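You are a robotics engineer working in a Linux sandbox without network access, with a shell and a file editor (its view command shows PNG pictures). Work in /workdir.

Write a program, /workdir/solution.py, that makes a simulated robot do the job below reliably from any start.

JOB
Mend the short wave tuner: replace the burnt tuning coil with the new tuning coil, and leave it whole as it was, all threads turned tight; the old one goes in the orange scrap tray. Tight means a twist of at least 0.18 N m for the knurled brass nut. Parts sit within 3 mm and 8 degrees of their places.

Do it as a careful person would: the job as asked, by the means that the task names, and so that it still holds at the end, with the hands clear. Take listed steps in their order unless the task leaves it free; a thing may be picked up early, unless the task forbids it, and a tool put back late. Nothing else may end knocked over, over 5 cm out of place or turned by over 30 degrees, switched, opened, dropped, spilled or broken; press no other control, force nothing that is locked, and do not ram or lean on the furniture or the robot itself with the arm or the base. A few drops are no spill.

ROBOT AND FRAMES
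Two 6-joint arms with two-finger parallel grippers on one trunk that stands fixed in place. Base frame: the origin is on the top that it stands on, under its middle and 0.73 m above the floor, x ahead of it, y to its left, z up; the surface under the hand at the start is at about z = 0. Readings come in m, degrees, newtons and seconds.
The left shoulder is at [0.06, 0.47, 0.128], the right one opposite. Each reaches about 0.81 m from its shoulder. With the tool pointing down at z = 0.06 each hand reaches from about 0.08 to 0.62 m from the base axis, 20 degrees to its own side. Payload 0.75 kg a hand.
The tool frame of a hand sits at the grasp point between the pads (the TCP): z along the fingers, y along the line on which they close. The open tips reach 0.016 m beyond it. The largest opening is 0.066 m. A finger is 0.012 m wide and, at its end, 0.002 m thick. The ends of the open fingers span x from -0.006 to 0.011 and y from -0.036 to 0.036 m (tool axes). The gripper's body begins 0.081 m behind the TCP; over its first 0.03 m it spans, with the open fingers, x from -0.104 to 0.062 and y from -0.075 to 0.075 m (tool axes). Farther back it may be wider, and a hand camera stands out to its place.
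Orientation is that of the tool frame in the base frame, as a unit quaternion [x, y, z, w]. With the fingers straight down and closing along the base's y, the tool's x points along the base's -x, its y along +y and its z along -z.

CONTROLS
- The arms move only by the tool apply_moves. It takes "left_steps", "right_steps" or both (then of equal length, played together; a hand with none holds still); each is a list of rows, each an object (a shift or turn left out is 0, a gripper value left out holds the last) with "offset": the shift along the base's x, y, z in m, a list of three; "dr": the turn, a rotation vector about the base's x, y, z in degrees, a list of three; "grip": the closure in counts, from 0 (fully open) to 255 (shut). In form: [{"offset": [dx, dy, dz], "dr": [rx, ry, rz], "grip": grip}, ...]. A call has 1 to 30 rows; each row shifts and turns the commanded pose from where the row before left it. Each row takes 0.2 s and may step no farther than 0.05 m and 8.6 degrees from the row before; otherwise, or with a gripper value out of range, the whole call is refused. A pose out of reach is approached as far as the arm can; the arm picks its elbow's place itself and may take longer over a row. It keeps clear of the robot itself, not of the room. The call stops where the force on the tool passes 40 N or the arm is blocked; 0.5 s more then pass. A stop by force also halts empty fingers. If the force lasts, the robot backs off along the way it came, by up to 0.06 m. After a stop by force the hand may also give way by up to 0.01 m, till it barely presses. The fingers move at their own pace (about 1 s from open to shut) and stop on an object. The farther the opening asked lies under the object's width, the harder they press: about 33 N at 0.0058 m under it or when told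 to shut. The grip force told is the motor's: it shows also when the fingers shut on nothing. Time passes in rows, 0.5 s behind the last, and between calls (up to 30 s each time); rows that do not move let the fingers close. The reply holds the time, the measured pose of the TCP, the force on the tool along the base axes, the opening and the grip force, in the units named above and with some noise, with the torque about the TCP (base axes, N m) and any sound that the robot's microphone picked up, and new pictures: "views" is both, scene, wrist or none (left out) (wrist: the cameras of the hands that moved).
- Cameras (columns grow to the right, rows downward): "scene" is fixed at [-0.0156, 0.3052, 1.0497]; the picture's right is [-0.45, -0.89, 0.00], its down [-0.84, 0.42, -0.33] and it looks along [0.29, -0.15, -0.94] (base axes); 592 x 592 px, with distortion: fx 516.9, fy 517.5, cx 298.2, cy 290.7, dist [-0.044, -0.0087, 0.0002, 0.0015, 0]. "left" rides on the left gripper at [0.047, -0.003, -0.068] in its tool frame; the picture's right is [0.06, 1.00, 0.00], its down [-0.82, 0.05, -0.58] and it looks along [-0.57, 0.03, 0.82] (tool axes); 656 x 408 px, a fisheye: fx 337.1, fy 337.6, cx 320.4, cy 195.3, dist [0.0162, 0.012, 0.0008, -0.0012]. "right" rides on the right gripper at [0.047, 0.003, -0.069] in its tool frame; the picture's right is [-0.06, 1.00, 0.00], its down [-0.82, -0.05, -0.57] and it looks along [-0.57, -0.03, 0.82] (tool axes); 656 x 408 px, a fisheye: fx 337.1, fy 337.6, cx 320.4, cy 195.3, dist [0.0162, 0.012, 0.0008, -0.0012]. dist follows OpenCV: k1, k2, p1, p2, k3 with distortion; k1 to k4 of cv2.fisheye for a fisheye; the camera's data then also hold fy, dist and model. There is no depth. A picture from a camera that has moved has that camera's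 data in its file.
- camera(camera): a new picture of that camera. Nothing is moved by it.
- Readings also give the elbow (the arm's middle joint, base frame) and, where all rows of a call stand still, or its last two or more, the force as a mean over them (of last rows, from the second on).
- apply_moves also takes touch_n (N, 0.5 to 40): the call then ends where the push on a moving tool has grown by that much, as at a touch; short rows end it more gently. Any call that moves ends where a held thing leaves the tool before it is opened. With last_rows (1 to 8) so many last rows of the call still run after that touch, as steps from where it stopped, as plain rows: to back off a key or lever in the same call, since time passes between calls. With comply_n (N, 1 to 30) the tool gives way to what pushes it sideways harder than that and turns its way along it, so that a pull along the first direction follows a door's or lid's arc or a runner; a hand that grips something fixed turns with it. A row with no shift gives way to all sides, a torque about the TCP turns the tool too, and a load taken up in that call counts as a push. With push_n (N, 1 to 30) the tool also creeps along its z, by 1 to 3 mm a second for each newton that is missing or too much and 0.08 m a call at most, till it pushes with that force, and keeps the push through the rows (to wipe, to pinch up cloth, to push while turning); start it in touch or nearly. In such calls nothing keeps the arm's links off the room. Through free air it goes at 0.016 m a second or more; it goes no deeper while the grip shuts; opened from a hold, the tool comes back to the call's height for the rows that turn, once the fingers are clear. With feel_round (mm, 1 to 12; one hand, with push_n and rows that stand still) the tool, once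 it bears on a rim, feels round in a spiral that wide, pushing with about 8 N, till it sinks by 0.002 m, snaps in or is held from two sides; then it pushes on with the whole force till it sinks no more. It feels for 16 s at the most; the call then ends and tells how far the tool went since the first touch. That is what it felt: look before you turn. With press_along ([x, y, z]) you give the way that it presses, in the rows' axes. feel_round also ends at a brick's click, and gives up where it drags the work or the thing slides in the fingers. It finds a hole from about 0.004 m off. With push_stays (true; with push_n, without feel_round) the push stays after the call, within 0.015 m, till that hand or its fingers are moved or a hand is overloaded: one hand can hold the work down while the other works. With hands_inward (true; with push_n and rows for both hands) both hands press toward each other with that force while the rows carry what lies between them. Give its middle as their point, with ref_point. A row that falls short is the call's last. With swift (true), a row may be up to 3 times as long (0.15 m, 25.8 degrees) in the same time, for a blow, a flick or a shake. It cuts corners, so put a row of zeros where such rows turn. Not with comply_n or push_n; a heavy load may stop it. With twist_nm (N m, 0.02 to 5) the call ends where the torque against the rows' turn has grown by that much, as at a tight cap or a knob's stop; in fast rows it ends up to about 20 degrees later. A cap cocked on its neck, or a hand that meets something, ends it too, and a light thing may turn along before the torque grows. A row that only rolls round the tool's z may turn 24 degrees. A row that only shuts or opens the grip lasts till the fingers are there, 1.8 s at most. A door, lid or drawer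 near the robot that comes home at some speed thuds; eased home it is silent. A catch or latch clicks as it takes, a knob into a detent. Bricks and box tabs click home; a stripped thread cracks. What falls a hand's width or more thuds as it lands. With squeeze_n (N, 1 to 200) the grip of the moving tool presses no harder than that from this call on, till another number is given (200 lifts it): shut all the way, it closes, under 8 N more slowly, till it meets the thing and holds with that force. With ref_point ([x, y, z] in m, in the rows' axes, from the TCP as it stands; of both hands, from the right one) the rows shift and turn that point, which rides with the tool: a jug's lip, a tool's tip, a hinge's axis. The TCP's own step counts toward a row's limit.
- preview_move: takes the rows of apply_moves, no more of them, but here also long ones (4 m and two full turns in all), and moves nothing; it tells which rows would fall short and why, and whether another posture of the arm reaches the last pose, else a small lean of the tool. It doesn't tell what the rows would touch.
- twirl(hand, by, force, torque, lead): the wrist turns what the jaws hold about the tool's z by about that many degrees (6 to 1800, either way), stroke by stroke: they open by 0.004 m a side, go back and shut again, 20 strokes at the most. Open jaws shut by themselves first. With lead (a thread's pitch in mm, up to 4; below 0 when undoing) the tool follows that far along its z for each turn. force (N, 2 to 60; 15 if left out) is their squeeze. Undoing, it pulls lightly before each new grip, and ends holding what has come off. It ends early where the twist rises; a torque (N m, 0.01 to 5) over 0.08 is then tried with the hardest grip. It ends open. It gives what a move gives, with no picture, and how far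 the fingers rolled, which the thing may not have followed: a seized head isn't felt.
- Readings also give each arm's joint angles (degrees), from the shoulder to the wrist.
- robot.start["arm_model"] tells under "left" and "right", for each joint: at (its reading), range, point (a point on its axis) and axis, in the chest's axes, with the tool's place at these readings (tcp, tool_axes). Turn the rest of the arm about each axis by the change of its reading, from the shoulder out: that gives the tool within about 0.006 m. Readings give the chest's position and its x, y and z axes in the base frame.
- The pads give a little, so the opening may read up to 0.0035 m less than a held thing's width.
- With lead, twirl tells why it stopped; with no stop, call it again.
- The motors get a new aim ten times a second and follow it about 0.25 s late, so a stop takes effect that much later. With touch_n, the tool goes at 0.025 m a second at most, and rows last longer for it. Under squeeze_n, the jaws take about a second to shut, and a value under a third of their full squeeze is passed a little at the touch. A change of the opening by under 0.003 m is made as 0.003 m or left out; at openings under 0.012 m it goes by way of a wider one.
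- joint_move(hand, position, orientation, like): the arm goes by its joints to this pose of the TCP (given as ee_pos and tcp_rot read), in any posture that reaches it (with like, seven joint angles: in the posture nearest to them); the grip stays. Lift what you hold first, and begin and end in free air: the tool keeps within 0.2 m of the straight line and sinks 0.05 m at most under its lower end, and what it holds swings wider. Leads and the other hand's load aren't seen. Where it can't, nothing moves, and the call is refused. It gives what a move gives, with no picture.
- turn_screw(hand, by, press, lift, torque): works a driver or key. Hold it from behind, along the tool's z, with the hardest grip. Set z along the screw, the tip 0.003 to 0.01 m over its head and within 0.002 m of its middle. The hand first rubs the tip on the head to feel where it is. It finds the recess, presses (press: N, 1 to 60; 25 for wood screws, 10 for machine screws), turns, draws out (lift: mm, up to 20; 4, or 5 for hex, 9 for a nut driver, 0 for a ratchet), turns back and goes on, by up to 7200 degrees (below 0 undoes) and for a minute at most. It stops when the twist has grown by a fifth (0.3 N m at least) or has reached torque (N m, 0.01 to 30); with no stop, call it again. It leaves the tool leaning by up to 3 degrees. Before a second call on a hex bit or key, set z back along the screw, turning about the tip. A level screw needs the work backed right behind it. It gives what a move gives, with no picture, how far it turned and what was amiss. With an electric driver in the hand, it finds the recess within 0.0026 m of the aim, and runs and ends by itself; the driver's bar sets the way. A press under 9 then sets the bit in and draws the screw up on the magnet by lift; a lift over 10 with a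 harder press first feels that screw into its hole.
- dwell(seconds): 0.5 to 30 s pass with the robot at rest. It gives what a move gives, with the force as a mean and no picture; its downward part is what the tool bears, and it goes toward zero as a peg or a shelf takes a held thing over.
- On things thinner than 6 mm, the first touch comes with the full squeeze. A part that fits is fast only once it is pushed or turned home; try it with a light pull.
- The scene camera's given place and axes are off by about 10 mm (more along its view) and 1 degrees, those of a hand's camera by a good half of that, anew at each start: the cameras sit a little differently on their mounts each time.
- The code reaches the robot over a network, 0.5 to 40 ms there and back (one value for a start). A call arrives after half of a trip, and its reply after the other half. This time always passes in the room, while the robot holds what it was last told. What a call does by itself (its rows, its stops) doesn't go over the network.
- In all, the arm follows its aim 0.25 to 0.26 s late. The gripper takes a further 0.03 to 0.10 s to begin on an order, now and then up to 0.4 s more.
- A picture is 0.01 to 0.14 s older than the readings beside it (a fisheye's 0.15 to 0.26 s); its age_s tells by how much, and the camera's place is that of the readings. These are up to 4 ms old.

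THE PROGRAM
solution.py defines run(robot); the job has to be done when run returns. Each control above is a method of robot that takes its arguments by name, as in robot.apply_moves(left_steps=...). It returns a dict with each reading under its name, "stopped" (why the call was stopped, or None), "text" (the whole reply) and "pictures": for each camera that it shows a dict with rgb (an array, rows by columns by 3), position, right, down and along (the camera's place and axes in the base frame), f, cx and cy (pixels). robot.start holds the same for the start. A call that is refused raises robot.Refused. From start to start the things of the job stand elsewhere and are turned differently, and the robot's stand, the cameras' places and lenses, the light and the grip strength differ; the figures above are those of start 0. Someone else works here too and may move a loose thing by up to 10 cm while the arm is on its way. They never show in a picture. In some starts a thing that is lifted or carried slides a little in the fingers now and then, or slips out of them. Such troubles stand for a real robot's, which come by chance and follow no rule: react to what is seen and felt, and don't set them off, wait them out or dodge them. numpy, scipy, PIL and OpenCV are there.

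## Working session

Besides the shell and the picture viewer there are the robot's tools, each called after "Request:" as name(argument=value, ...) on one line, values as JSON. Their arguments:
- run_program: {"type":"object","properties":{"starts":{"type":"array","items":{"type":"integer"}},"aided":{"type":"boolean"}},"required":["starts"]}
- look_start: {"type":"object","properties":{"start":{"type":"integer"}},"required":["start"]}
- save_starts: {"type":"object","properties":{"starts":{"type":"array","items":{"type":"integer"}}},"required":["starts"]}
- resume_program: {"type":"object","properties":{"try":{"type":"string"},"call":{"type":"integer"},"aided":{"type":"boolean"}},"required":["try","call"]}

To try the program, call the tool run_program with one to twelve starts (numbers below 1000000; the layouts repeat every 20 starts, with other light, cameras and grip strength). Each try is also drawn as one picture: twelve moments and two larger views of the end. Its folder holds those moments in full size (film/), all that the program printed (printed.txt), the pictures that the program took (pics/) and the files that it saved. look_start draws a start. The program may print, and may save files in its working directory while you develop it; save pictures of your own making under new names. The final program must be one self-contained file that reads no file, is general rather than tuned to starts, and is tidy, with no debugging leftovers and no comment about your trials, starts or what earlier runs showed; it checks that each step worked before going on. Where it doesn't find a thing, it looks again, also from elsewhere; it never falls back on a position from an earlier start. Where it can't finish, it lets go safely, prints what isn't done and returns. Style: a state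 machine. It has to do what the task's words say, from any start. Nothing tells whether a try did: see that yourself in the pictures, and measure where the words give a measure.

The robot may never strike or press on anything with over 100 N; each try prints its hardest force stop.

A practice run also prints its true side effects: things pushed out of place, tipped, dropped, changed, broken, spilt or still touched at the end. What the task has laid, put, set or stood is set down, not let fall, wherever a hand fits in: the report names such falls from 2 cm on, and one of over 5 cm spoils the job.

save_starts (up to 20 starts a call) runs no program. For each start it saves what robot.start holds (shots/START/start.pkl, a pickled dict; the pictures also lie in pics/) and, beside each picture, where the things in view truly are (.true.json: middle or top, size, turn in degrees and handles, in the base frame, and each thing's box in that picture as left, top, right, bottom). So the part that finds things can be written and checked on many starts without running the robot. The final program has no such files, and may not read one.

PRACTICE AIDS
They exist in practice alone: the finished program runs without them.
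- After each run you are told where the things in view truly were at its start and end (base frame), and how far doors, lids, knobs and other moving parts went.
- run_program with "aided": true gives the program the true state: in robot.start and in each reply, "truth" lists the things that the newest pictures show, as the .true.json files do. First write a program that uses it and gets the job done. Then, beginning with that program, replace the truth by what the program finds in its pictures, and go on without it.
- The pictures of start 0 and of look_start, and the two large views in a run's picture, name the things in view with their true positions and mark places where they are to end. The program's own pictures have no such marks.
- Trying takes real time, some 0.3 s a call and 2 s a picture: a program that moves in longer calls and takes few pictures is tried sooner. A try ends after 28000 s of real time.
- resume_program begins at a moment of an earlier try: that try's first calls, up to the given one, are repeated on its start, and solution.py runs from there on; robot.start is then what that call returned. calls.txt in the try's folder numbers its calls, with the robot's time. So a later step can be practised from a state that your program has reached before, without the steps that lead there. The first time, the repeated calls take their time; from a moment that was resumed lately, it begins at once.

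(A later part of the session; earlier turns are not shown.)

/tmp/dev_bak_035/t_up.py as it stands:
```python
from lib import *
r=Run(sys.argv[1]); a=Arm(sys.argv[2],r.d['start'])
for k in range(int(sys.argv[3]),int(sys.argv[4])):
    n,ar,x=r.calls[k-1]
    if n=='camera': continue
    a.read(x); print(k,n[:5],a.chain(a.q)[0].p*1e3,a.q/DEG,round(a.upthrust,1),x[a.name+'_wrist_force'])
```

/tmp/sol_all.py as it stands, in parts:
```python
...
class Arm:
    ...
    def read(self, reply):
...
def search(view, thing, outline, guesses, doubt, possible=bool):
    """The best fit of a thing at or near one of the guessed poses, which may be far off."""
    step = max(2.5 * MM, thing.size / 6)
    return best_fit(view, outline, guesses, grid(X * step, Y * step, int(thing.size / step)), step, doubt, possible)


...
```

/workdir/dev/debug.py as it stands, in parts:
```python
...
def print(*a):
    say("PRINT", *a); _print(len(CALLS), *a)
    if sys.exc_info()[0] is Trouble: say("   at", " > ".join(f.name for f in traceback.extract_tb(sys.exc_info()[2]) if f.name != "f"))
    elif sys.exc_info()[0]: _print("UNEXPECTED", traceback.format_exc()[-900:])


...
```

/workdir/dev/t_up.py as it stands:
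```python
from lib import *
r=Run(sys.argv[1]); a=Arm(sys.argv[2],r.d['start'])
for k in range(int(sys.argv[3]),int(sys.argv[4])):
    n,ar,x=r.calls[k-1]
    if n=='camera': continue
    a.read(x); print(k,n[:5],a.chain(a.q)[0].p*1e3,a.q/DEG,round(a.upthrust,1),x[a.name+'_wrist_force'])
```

```bash
cd /workdir/dev; python3 - <<'E'
import glob,re
S=[];P=[]
for f in sorted(glob.glob('../runs/0[23]*/log.txt')):
    L=open(f).read().split('\n')
    for i,l in enumerate(L):
        for w,A in (('snap',S),('pop',P)):
            if 'heard: '+w in l:
                m=re.search(r'exert \[(.*?)\]',L[i+1]); p=re.search(r'up (\S+)',L[i-1]); 
                if m and p: A.append((abs(float(m[1].split()[-1])),abs(float(p[1])),f.split('/')[2]))
for n,A in (('snap',S),('pop',P)):
    A.sort(); print(n,len(A),'cmd',[int(a[0]) for a in A]); print('  top',A[-6:])
E
./L 037_start212 632 650 130 | grep -v "roll [0-9]\.[0-9]"; ./L 037_start212 724 740 130| grep -v "roll [0-9]\.[0-9]"; ./L 037_start212 768 784 130| grep -v "roll [0-9]\.[0-9]"; export PYTHONPATH=.:$PYTHONPATH; python3 t_up.py 037_start212 right 771 777;
```

```text
snap 88 cmd [12, 12, 12, 14, 14, 14, 14, 14, 14, 16, 16, 16, 16, 16, 16, 16, 16, 16, 16, 16, 18, 18, 18, 18, 18, 18, 18, 18, 18, 18, 18, 18, 18, 18, 18, 18, 18, 20, 20, 20, 20, 20, 20, 20, 20, 20, 20, 20, 20, 22, 22, 22, 22, 22, 22, 22, 22, 22, 22, 22, 22, 22, 22, 24, 24, 24, 24, 24, 24, 24, 24, 24, 26, 26, 26, 26, 26, 26, 26, 26, 28, 28, 28, 28, 30, 30, 36, 40]
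  top [(28.0, 27.6, '022_start7'), (28.0, 28.0, '032_start9'), (30.0, 27.0, '035_start137'), (30.0, 29.6, '029_start29'), (36.0, 30.5, '037_start213'), (40.0, 34.7, '037_start218')]
pop 89 cmd [6, 6, 6, 6, 6, 6, 6, 6, 6, 6, 6, 8, 8, 8, 8, 8, 8, 8, 8, 8, 8, 8, 8, 8, 8, 8, 8, 8, 8, 8, 8, 8, 8, 8, 8, 8, 10, 10, 10, 10, 10, 10, 10, 10, 10, 10, 10, 10, 10, 10, 10, 10, 10, 10, 10, 10, 10, 10, 10, 12, 12, 12, 12, 12, 12, 12, 12, 12, 12, 12, 12, 12, 12, 12, 12, 12, 12, 12, 12, 12, 14, 14, 14, 14, 14, 14, 14, 16, 16]
  top [(14.0, 17.9, '033_start130'), (14.0, 17.9, '037_start219'), (14.0, 18.7, '029_start29'), (14.0, 20.0, '037_start210'), (16.0, 16.4, '022_start8'), (16.0, 17.9, '033_start122')]
 637   exert [0. 0. 0.] l w 24.4 up -0.2 tw 0.02 load [  0.6   0.1 144.5]
 640   roll -297.9 l w 40.7 up -1.3 tw -0.02 tool [ -0.2   1.6 149.6]
 642   tuner True 1 88/0.81 rod moved in view [0.4 0.6 0.1] err [-1.7  4.3  0. ] tilt 0/0
 642   see nut 74/0.82 [341.4  13.1 144.6] rod err [-2.5  4.   0.1] tilt 1/0
 643   settle 1 [-0.7  0.4  0.2 -0.9 -0.5 -0.1]
 644 gripped l w 25.2 up 0.8 tw 0.09 load [ -0.6   0.2 144.6]
 645   exert [-0. -0. -1.] l w 25.2 up 4.5 tw -0.04 load [ -0.6   0.2 144.4]
 727   exert [0. 0. 0.] l w 23.7 up -0.6 tw 0.01 load [ -1.9   0.4 142.8]
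 730   roll -298.3 l w 40.3 up -0.6 tw -0.02 tool [ -2.2   1.7 152. ]
 732   tuner True 1 88/0.83 rod moved in view [ 0.  -0.4 -0. ] err [-1.3  3.3  0. ] tilt 0/0
 732   see nut 74/0.83 [341.7  13.2 143.1] rod err [-1.4  3.1  0.6] tilt 1/0
 736   settle 4 [-0.4  0.4  1.4 -0.6 -0.3  0.1]
 737 gripped l w 25.2 up 1.7 tw -0.07 load [ -0.9  -1.  143.1]
 738   exert [-0. -0. -1.] l w 25.2 up 5.8 tw 0.01 load [ -0.9  -1.  143.1]
 772   exert [0. 0. 0.] l w 25.2 up 0.6 tw 0.02 load [  0.2  -0.1 142. ]
 775   roll -290.6 l w 40.3 up 0.1 tw -0.04 tool [ -2.   -0.5 146.4]
 777   tuner True 1 89/0.84 rod moved in view [-0.1  0.6  0.1] err [-1.2  3.9  0. ] tilt 0/0
 777   see nut 77/0.86 [341.5  13.6 141.9] rod err [-1.5  3.5  0.4] tilt 1/0
 778   settle 1 [ 0.5 -0.1 -0.5  0.1 -0.1  0. ]
 779 gripped l w 23.7 up 0.4 tw -0.02 load [ -0.7  -0.  141.9]
 780   exert [-0. -0. -1.] l w 23.7 up 7.5 tw -0.01 load [ -0.8  -0.  141.7]
771 apply [ 276.65 -404.91  195.85] [ 18.13 -24.77 120.5   -1.61  84.45   5.77] 0.8 [-0.6, 0.3, 0.6]
772 apply [ 276.65 -404.91  195.93] [ 18.13 -24.78 120.49  -1.61  84.46   5.77] 0.4 [-0.3, 0.1, 0.4]
773 apply [ 276.65 -404.91  195.85] [ 18.13 -24.77 120.5   -1.61  84.45   5.77] -0.1 [0.2, 0.4, 0.0]
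774 apply [ 276.65 -404.91  195.93] [ 18.13 -24.78 120.49  -1.61  84.46   5.77] -0.6 [-0.2, 0.7, -0.7]
775 apply [ 276.65 -404.91  195.85] [ 18.13 -24.77 120.5   -1.61  84.45   5.77] 0.5 [-0.2, 1.4, 0.6]
776 dwell [ 276.65 -404.91  195.85] [ 18.13 -24.77 120.5   -1.61  84.45   5.77] -0.2 [-0.3, -0.2, -0.1]
```

```bash
cd /workdir/dev; export PYTHONPATH=.:$PYTHONPATH; python3 t_up.py 037_start212 left 770 782; python3 t_up.py 037_start212 left 636 646; ./L 037_start213 335 385 110 | grep -E "exert|snap|feel"; python3 - <<'E'
import glob,re
for f in sorted(glob.glob('../runs/03[5-7]*/log.txt')):
    L=open(f).read().split('\n'); t=[i for i,l in enumerate(L) if 'STATE tighten_nut' in l][-1]; o=[]
    for i in range(t,len(L)):
        m=re.search(r'roll -\d+.* tool \[(.*?)\]',L[i]); p=re.search(r'load \[(.*?)\]',L[i-1])
        if m and p: o.append(round(float(m[1].split()[2])-float(p[1].split()[2])-7,1))
    print(f.split('/')[2][4:],min(o),max(o),end=' | ')
E
```

```text
770 apply [341.13   6.43 151.19] [  57.     40.79   42.73    4.74   95.65 -136.21] 0.6 [-3.6, 3.2, 0.5]
771 apply [341.     6.31 151.2 ] [  57.03   40.79   42.73    4.71   95.64 -145.39] 1.9 [1.1, -2.4, 2.2]
772 apply [341.13   6.32 151.28] [  56.99   40.85   42.61    4.79   95.73 -145.61] 0.6 [2.0, -2.8, 1.0]
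773 apply [339.63   5.36 151.25] [  56.99   40.85   42.64    5.28   95.7  -145.59] 0.2 [1.0, -2.9, 0.4]
774 apply [338.13   5.36 154.61] [  56.98   41.4    41.02    5.7    97.32 -145.58] -2.1 [-4.4, 6.5, -2.6]
775 apply [338.9    5.93 150.34] [ 56.96  41.23  42.14   5.49  96.41 144.48] 0.1 [1.2, -1.1, 0.2]
776 dwell [338.9    5.86 150.43] [ 56.96  41.23  42.13   5.49  96.4  144.7 ] -0.2 [0.1, 1.6, -0.2]
778 apply [339.39   6.77 153.26] [ 57.29  39.35  44.92   4.32  93.98 144.67] 1.8 [4.0, -7.4, 2.3]
779 apply [339.91   7.06 153.19] [ 57.29  39.08  45.41   4.16  93.52 144.59] 0.4 [5.9, -7.3, 0.9]
780 apply [339.8    7.06 152.99] [ 57.28  38.95  45.68   4.19  93.29 144.58] 7.5 [3.4, -5.5, 8.2]
781 apply [339.78   7.15 153.01] [ 57.29  38.94  45.7    4.17  93.29 142.82] 3.8 [2.8, -4.1, 4.2]
636 apply [340.77   6.05 154.99] [  57.33   39.99   43.42    3.97   94.93 -152.81] -0.3 [-0.6, -0.6, -0.4]
637 apply [340.88   6.12 155.02] [  57.3    40.33   42.8     4.02   95.48 -152.91] -0.2 [-0.6, 1.4, -0.3]
638 apply [340.28   6.71 157.29] [  57.29   40.27   42.47    4.11   95.98 -152.9 ] -1.1 [-3.8, 6.1, -1.6]
639 apply [339.46   6.26 159.8 ] [  57.32   41.37   40.      4.33   98.11 -152.88] -1.6 [-4.5, 7.6, -2.1]
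640 apply [340.06   7.61 153.13] [ 57.29  41.13  41.7    4.03  96.97 144.16] -1.3 [-2.3, 4.4, -1.6]
641 dwell [340.06   7.71 156.32] [ 57.29  41.1   41.14   4.03  97.44 144.61] -2.7 [-3.8, 5.7, -3.2]
643 apply [340.8    5.97 155.09] [ 57.31  41.16  41.28   4.06  96.8  144.26] 0.7 [1.4, -3.4, 0.9]
644 apply [340.16   6.73 155.04] [ 57.4   41.15  41.3    3.86  97.06 144.07] 0.8 [-1.9, 4.5, 0.4]
645 apply [340.14   6.71 154.81] [ 57.47  40.94  41.71   3.68  96.7  143.96] 4.5 [0.9, -1.2, 4.7]
 335   exert [ -0.  -0. -24.] r w 30.9 up 29.3 tw 0.09 load [ -0.5  -2.  119.9]
 336   exert [ -0.  -0. -26.] r w 30.9 up 26.5 tw 0.07 load [ -0.6  -1.8 118.6]
 337   exert [ -0.  -0. -28.] r w 30.9 up 29.3 tw 0.14 load [ -0.6  -1.9 118.3]
 338   exert [ -0.  -0. -30.] r w 31.3 up 29.6 tw 0.13 load [ -0.6  -2.  115.2]
 339   exert [ -0.  -0. -32.] r w 30.9 up 29.7 tw 0.29 load [ -1.   -2.  113.1]
 340   exert [ -0.  -0. -34.] r w 30.9 up 30.5 tw 0.17 load [ -2.   -2.  109.4]
 341 !! ['heard: snap']
 341   exert [ -0.  -0. -36.] r w 30.9 up 36.3 tw 0.08 load [ -1.9  -1.8 108. ]
 342   exert [0. 0. 0.] r w 30.9 up 1.8 tw 0.13 load [ -1.9  -1.6 108.1]
 358   feel 7.0 True 5 r w 51.7 up -0.9 tw -0.01 load [ -99.7 -128.    91.5]
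 372   feel -6.4 True 3 r w 51.7 up 0.0 tw -0.01 load [ -0.4   0.4 137.3]
 378   feel -7.7 False 3 r w 51.7 up 7.8 tw 0.00 load [ -0.9  -0.7 129.6]
 379   exert [0. 0. 0.] r w 51.7 up 0.2 tw 0.05 load [ -0.9  -0.7 129.6]
start115 10.5 20.2 | start135 5.9 10.6 | start137 9.2 13.6 | start139 7.5 10.7 | start141 7.0 16.1 | start143 1.3 9.6 | start155 7.3 12.9 | start175 4.0 11.8 | start200 6.8 13.3 | start201 6.4 15.7 | start202 2.7 9.6 | start203 -0.4 6.0 | start204 7.6 13.1 | start205 8.1 13.2 | start206 3.4 9.2 | start207 0.8 8.2 | start208 6.1 10.5 | start209 0.6 7.3 | start210 5.3 12.4 | start211 2.6 6.0 | start212 -4.0 6.4 | start213 0.5 8.0 | start214 5.3 15.4 | start215 6.2 12.9 | start216 4.0 9.7 | start217 6.2 9.9 | Traceback (most recent call last):
  File "<stdin>", line 7, in <module>
ValueError: min() iterable argument is empty
```

```bash
cd /workdir; ls; wc -l dev/p*.py; cat dev/build.sh
```

```text
dev
pics
runs
shots
solution.py
start0
   119 dev/p1_geometry.py
   322 dev/p2_arm.py
   276 dev/p3_vision.py
   330 dev/p4_things.py
   105 dev/p5_survey.py
    94 dev/p6_room.py
   254 dev/p7_bench.py
   363 dev/p8_hands.py
   357 dev/p9_job.py
    13 dev/plot.py
  2233 total
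#!/bin/bash
# usage: build.sh [extra files]; concatenates the parts into solution.py
cd /workdir
cat dev/p[0-9]*.py "$@" > solution.py
python3 -c "import ast;ast.parse(open('solution.py').read())" && wc -l solution.py
```

```bash
cd /workdir; cat dev/p9_job.py
```

```text
# ---------------------------------------------------------------- the job

STROKE_END = 145 * DEG
HOLD_SPOT, FINGERTIP = np.array([0, -0.039, DECK]), np.array([0.004, 0, 0.017])
# Twists on the nut beyond the wrist's own friction, in N m: aimed at, and accepted if the pads slip first.
AIMED_TWIST, LEAST_TWIST = 0.28, 0.23
SEAT_STIFFNESS = 0.03 / DEG


class Job(Hands):
    """The state machine: each state looks, acts and returns the next state."""

    def __init__(self, link):
        super().__init__(link)
        self.plugged = BURNT
        self.turns = 0.0
        self.twists = []
        self.troubles, self.interrupted, self.dropped_at = 0, None, None

    def run(self):
        state, in_a_row = self.survey, 0
        for _ in range(150):
            try:
                state, in_a_row = state(), 0
            except Exception as trouble:
                print(f"Trouble in {state.__doc__}: {trouble}")
                self.troubles, in_a_row = self.troubles + 1, in_a_row + 1
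                self.note_setback()
                if state != self.recover:
                    self.interrupted = state
                state = self.recover
            if state is None:
                return print("The tuner is mended.")
            if self.troubles > 20 or in_a_row > 4:
                break
        self.give_up(self.interrupted if state == self.recover else state)

    def give_up(self, state):
        for arm in self.robot.arms:
            for action in (self.free_hand, self.put_down_here, self.rest):
                try:
                    action(arm)
                except Exception as trouble:
                    print(f"Trouble in leaving off: {trouble}")
        print(f"Not done: {state.__doc__}, and the steps after it.")

    def put_down_here(self, arm):
        """Lowers what the hand holds, as it hangs, on to whatever is below."""
        if arm.held:
            for _ in range(8):
                self.robot.go(arm, arm.tool - Z * max(0, self.gap(arm) - 8 * MM), 0.012)
            self.robot.feel(arm, -0.02)
            self.let_go(arm)

    def free_hand(self, arm):
        """Puts down what the hand still holds, and draws it back from whatever it is near."""
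        robot, bench = self.robot, self.bench
        if arm.held and not arm.spans(arm.held.part):
            self.dropped_at, arm.held = arm.tool.p * [1, 1, 0] + Z * 0.03, None
        if arm.held:
            part, pose = arm.held.part, load_pose(arm)
            if bench.is_on_rod(pose) and pose.p[2] < ROD_TOP + part.mouth - 3 * MM:
                self.lower(arm, Pose([*pose.p[:2], min(pose.p[2], part.loose)], pose.R))
                self.let_go(arm)
            else:
                if self.gap(arm) < 12 * MM:
                    self.lift(arm)
                self.park(arm)
        elif self.gap(arm) < 12 * MM:
            if arm.width > 3 * MM:
                robot.grip(arm, arm.width + 12 * MM)
            robot.go(arm, backed(arm.tool, CAN), 0.015, free=False)

    def recover(self):
        """getting the hands free and finding what is lost"""
        self.bench.survey.loosen()
        self.resting.clear()
        for arm in sorted(self.robot.arms, key=lambda arm: not arm.held):
            self.free_hand(arm)
        if self.interrupted == self.survey:
            self.bench.survey.start_over()
            return self.survey
        for part in (CAN, NUT, BURNT, NEW):
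            if self.bench.pose_of(part) is None:
                self.find(part, self.dropped_at)
        if self.troubles % 6 == 0:
            self.find_tuner()
            self.bench.survey.start_over()
            self.calibrate()
        return self.interrupted

    def survey(self):
        """finding the tuner, the tray and the new coil"""
        bench = self.bench
        for arm in self.robot.arms:
            view = self.look(arm)
            bench.see_board(view)
            bench.see_tuner(view)
        if not bench.survey.knows_tuner:
            self.find_tuner()
        bench.board[:] = [[np.inf], [-np.inf]]
        self.calibrate()
        for thing, side in ((TRAY, -0.24), (NEW, 0.26)):
            for view in self.views_of(bench.tuner @ (Y * side), 0.27):
                bench.see(view, STAND)
                if bench.see(view, thing):
                    break
            else:
                raise Trouble(f"the {thing.name} is nowhere to be seen")
        return self.take_off_nut

    def grip_nut(self):
        plan = self.plan(NUT)
        self.take(NUT, plan)
        return plan.arm

    def regrip_nut(self, arm, way):
        """Lets go of the nut, rolls back to where a stroke in direction `way` begins, and grips again.

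        The fingertips must not drag on the can: they are raised after pressing down, and
        the hand grips anew if it sinks as it closes.
        """
        robot, grasp = self.robot, NUT.grasp(0.0, NUT.beyonds[0])
        for _ in range(3):
            place = load_pose(arm).p
            self.release(arm)
            if way > 0:
                robot.go(arm, arm.tool + Z * 5 * MM, 0.006, free=False)
            robot.roll(arm, -way * STROKE_END - arm.rolled)
            _, nut = self.sight(arm, NUT, Pose(place, (arm.tool @ grasp.inv()).R))
            self.close_on(arm, NUT, nut, grasp)
            if arm.held.grasp.p[2] > grasp.p[2] - 1.6 * MM:
                break
        return nut.p[2]

    def take_off_nut(self):
        """taking off the nut"""
        robot = self.robot
        self.find(NUT)
        if self.bench.is_parked(NUT):
            return self.take_off_can
        if NUT not in self.bench.on_rod:
            self.put_aside(NUT)
            return self.take_off_nut
        arm = self.grip_nut()
        for _ in range(14):
            height = self.regrip_nut(arm, -1)
            robot.roll(arm, -STROKE_END - arm.rolled, 14 * DEG)
            if height > NUT.loose - 2.5 * MM and robot.feel(arm, 5 * MM):
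                self.lift(arm)
                self.park(arm)
                return self.take_off_nut
        raise Trouble("the nut does not come off")

    def take_off_can(self):
        """taking off the can"""
        self.find(CAN)
        if self.bench.is_parked(CAN):
            return self.unplug_burnt_coil
        self.put_aside(CAN)
        return self.take_off_can

    def plan_unplugging(self):
        """A hand and its pose for holding the tuner down, and a plan for the other hand to pull."""
        bench, best = self.bench, (np.inf, None)
        spot, coil = bench.tuner @ HOLD_SPOT, bench.pose_of(BURNT)
        for holder in self.robot.arms:
            puller, holds, pulls = self.robot.other(holder), [], []
            for swung, lean, roll in product((-30, -15, 0, 15, 30), (35, 45), (-160, 0, 160)):
                pose = (pointing(spot, heading(spot - holder.shoulder) + swung * DEG, lean * DEG)
                        @ Pose(R=turn(Z * roll * DEG)) @ Pose(-FINGERTIP))
                strain = strain_of(holder, [pose + Z * 5 * MM, backed(pose, BURNT)], 0, bench.solids())
                if strain < np.inf:
                    holds.append((strain + (lean - 35) / 20, pose, hand_cloud(holder, [pose], 0)))
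            for tilt, spun in product((20, 28, 36), spins(coil)):
                grasp = BURNT.grasp(tilt * DEG, BURNT.beyonds[0])
                tools = [spun @ grasp, backed(spun @ grasp, BURNT), spun @ grasp + Z * 0.045]
                strain = strain_of(puller, tools, opening(BURNT), bench.solids(BURNT))
                if strain < np.inf:
                    swept = hand_cloud(puller, tools, opening(BURNT))
                    pulls.append((strain + tilt / 40, Plan(puller, grasp, spun), swept))
            for hold, pull in product(holds, pulls):
                gap = cloud_gap(hold[2], pull[2])
                strain = hold[0] + pull[0] + (max(0, 30 * MM - gap) / (10 * MM)) ** 2 if gap > 8 * MM else np.inf
                best = min(best, (strain, (holder, hold[1], pull[1])), key=lambda pair: pair[0])
        if best[1] is None:
            raise Trouble("the two hands have no room at the tuner")
        return best[1]

    def hold_tuner_down(self, arm, pose):
        robot = self.robot
        self.travel(arm, backed(pose, BURNT))
        robot.grip(arm, 0, 30)
        robot.go(arm, pose + Z * 5 * MM, 0.012)
        robot.settle(arm, pose + Z * 4 * MM, across=1.5 * MM, height=2.5 * MM, angle=1.5 * DEG)
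        if robot.feel(arm, -12 * MM, FINGERTIP) or not robot.exert(arm, -Z * 21, FINGERTIP, rows=8):
            raise Trouble("the hand does not come to rest on the tuner")
        self.bench.survey.loosen(1 * MM, 0.5 * DEG)

    def unplug_burnt_coil(self):
        """pulling the burnt coil out of its socket"""
        robot = self.robot
        if self.plugged is not BURNT:
            return self.scrap_burnt_coil
        self.find(BURNT)
        holder, pose, plan = self.plan_unplugging()
        self.hold_tuner_down(holder, pose)
        self.take(BURNT, plan, alone=False)
        arm, start, holding = plan.arm, plan.arm.tool, holder.tool
        inward = unit((arm.shoulder - start.p) * [1, 1, 0])
        for force in range(4, 42, 2):
            pulled = robot.exert(arm, force * (Z + 0.15 * inward), rows=2)
            tuner_rise = max(0, holder.tool.p[2] - holding.p[2])
            if "pop" in robot.heard or arm.tool.p[2] - start.p[2] > 5 * MM + 3 * tuner_rise:
                self.plugged = None
            if self.plugged is None or not pulled or tuner_rise > 3 * MM:
                break
        if arm.tool.p[2] > start.p[2] + 14 * MM:
            robot.go(arm, start + Z * 10 * MM, 0.006, free=False)
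        self.let_go(arm)
        robot.go(holder, backed(holder.tool, BURNT), 0.01, free=False)
        self.bench.survey.loosen()
        if self.plugged:
            raise Trouble("the burnt coil does not come out")
        return self.scrap_burnt_coil

    def scrap_places(self):
        tray = self.bench.places[TRAY]
        return [BURNT.lying(tray.p * [1, 1, 0] + Z * TRAY_FLOOR, heading(tray.R[:, 1]) + way * DEG)
                for way in (0, 180, 25, -25, 155, 205, 60, -60, 120, 240)]

    def scrap_burnt_coil(self):
        """putting the burnt coil in the scrap tray"""
        self.find(BURNT)
        if self.bench.is_in_tray(BURNT):
            return self.lay_on_new_coil
        self.find(TRAY)
        plan = self.plan(BURNT, self.scrap_places())
        if plan is None:
            self.put_aside(BURNT)
        else:
            self.take(BURNT, plan)
            self.lift(plan.arm)
            self.set_down(plan.arm, self.scrap_places)
        return self.scrap_burnt_coil

    def lay_on(self, part):
        """Tells whether a part is well down on the rod; if not, brings it there or to a handier place."""
        self.find(part)
        if self.bench.on_rod.get(part, np.inf) < part.loose + 2.8 * MM:
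            return True
        plan = self.plan(part, [self.bench.tuner + Z * part.loose])
        if plan is None:
            self.put_aside(part)
        else:
            self.take(part, plan)
            self.slip_on(plan.arm, self.lift(plan.arm))
            self.let_go(plan.arm)
        return False

    def lay_on_new_coil(self):
        """putting the new coil on the rod"""
        return self.plug_new_coil if self.lay_on(NEW) else self.lay_on_new_coil

    def align_pins(self, arm, view, coil):
        """Turns the held coil until the stripe over its pins runs along the tuner, as the socket does."""
        for _ in range(4):
            stripe = stripe_heading(view, coil)
            if stripe is None:
                raise Trouble("the coil's stripe is not to be seen")
            miss = wrap(stripe - heading(self.bench.tuner.R[:, 1]), np.pi)
            if abs(miss) < 2 * DEG:
                return
            self.robot.roll(arm, miss, 10 * DEG)
            view, coil = self.look(arm), load_pose(arm)
            view.uncover()

    def plug_new_coil(self):
        """pressing the new coil into its socket"""
        robot = self.robot
        if self.plugged is NEW:
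            return self.put_on_can
        if not self.lay_on(NEW):
            return self.plug_new_coil
        plan = self.plan(NEW)
        view, coil = self.take(NEW, plan)
        arm = plan.arm
        self.align_pins(arm, view, coil)
        for wiggle in np.array([0, 3, -6, 9, -12, 16, -20]) * DEG:
            robot.roll(arm, wiggle, 3 * DEG)
            robot.feel(arm, -12 * MM)
            if load_pose(arm).p[2] < NEW.home + 4.5 * MM:
                break
        else:
            raise Trouble("the coil's pins do not find their holes")
        for force in range(8, 42, 2):
            if not robot.exert(arm, -Z * force, rows=2) or "snap" in robot.heard:
                break
        if "snap" in robot.heard or not robot.feel(arm, 4 * MM):
            self.plugged = NEW
        self.let_go(arm)
        if self.plugged is not NEW:
            raise Trouble("the new coil does not hold in its socket")
        return self.put_on_can

    def put_on_can(self):
        """putting the can back"""
        return self.lay_on_nut if self.lay_on(CAN) else self.put_on_can

    def lay_on_nut(self):
        """putting the nut on the rod"""
        self.turns = 0.0
        return self.tighten_nut if self.lay_on(NUT) else self.lay_on_nut

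    def screw_on(self, arm, seated):
        """One stroke, in steps that shrink as the twist grows; returns the twist that the nut took twice in a row."""
        robot, begun, place = self.robot, arm.rolled, arm.tool.p
        robot.exert(arm, -Z * 1)
        step, loaded, twist, taken = 2 * DEG, 0.0, 0.0, 0.0
        while (arm.rolled < STROKE_END and taken < AIMED_TWIST and loaded < 16 * DEG
               and norm((arm.tool.p - place)[:2]) < 5 * MM):
            robot.roll(arm, step)
            self.twists.append(arm.twist)
            before, twist = twist, arm.twist - min(np.median(self.twists), 0.13)
            taken, loaded = max(taken, min(before, twist)), loaded + step * (twist > LEAST_TWIST)
            step = np.clip((AIMED_TWIST + 0.03 - twist) / SEAT_STIFFNESS, 1 * DEG, (4 if seated or loaded else 9) * DEG)
        self.turns += (arm.rolled - begun) / (2 * np.pi)
        return taken

    def tighten_nut(self):
        """screwing the nut tight"""
        if NUT not in self.bench.on_rod:
            return self.lay_on_nut
        arm, twist = self.grip_nut(), 0.0
        for _ in range(16):
            self.regrip_nut(arm, 1)
            before, twist = twist, self.screw_on(arm, twist > LEAST_TWIST)
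            if min(before, twist) > LEAST_TWIST:
                print(f"After {self.turns:.1f} turns the nut took {before:.2f} N m, and {twist:.2f} in a new grip.")
                self.let_go(arm)
                return self.check_work
        self.lift(arm)
        raise Trouble("the nut does not get tight")

    def check_work(self):
        """checking the work"""
        bench = self.bench
        self.find(NUT)
        if not bench.is_home(NUT, 3 * MM if self.turns > 4.5 else 1.7 * MM):
            return self.take_off_nut
        for arm in self.robot.arms:
            self.rest(arm)
        return None


def run(robot):
    Job(robot).run()
```

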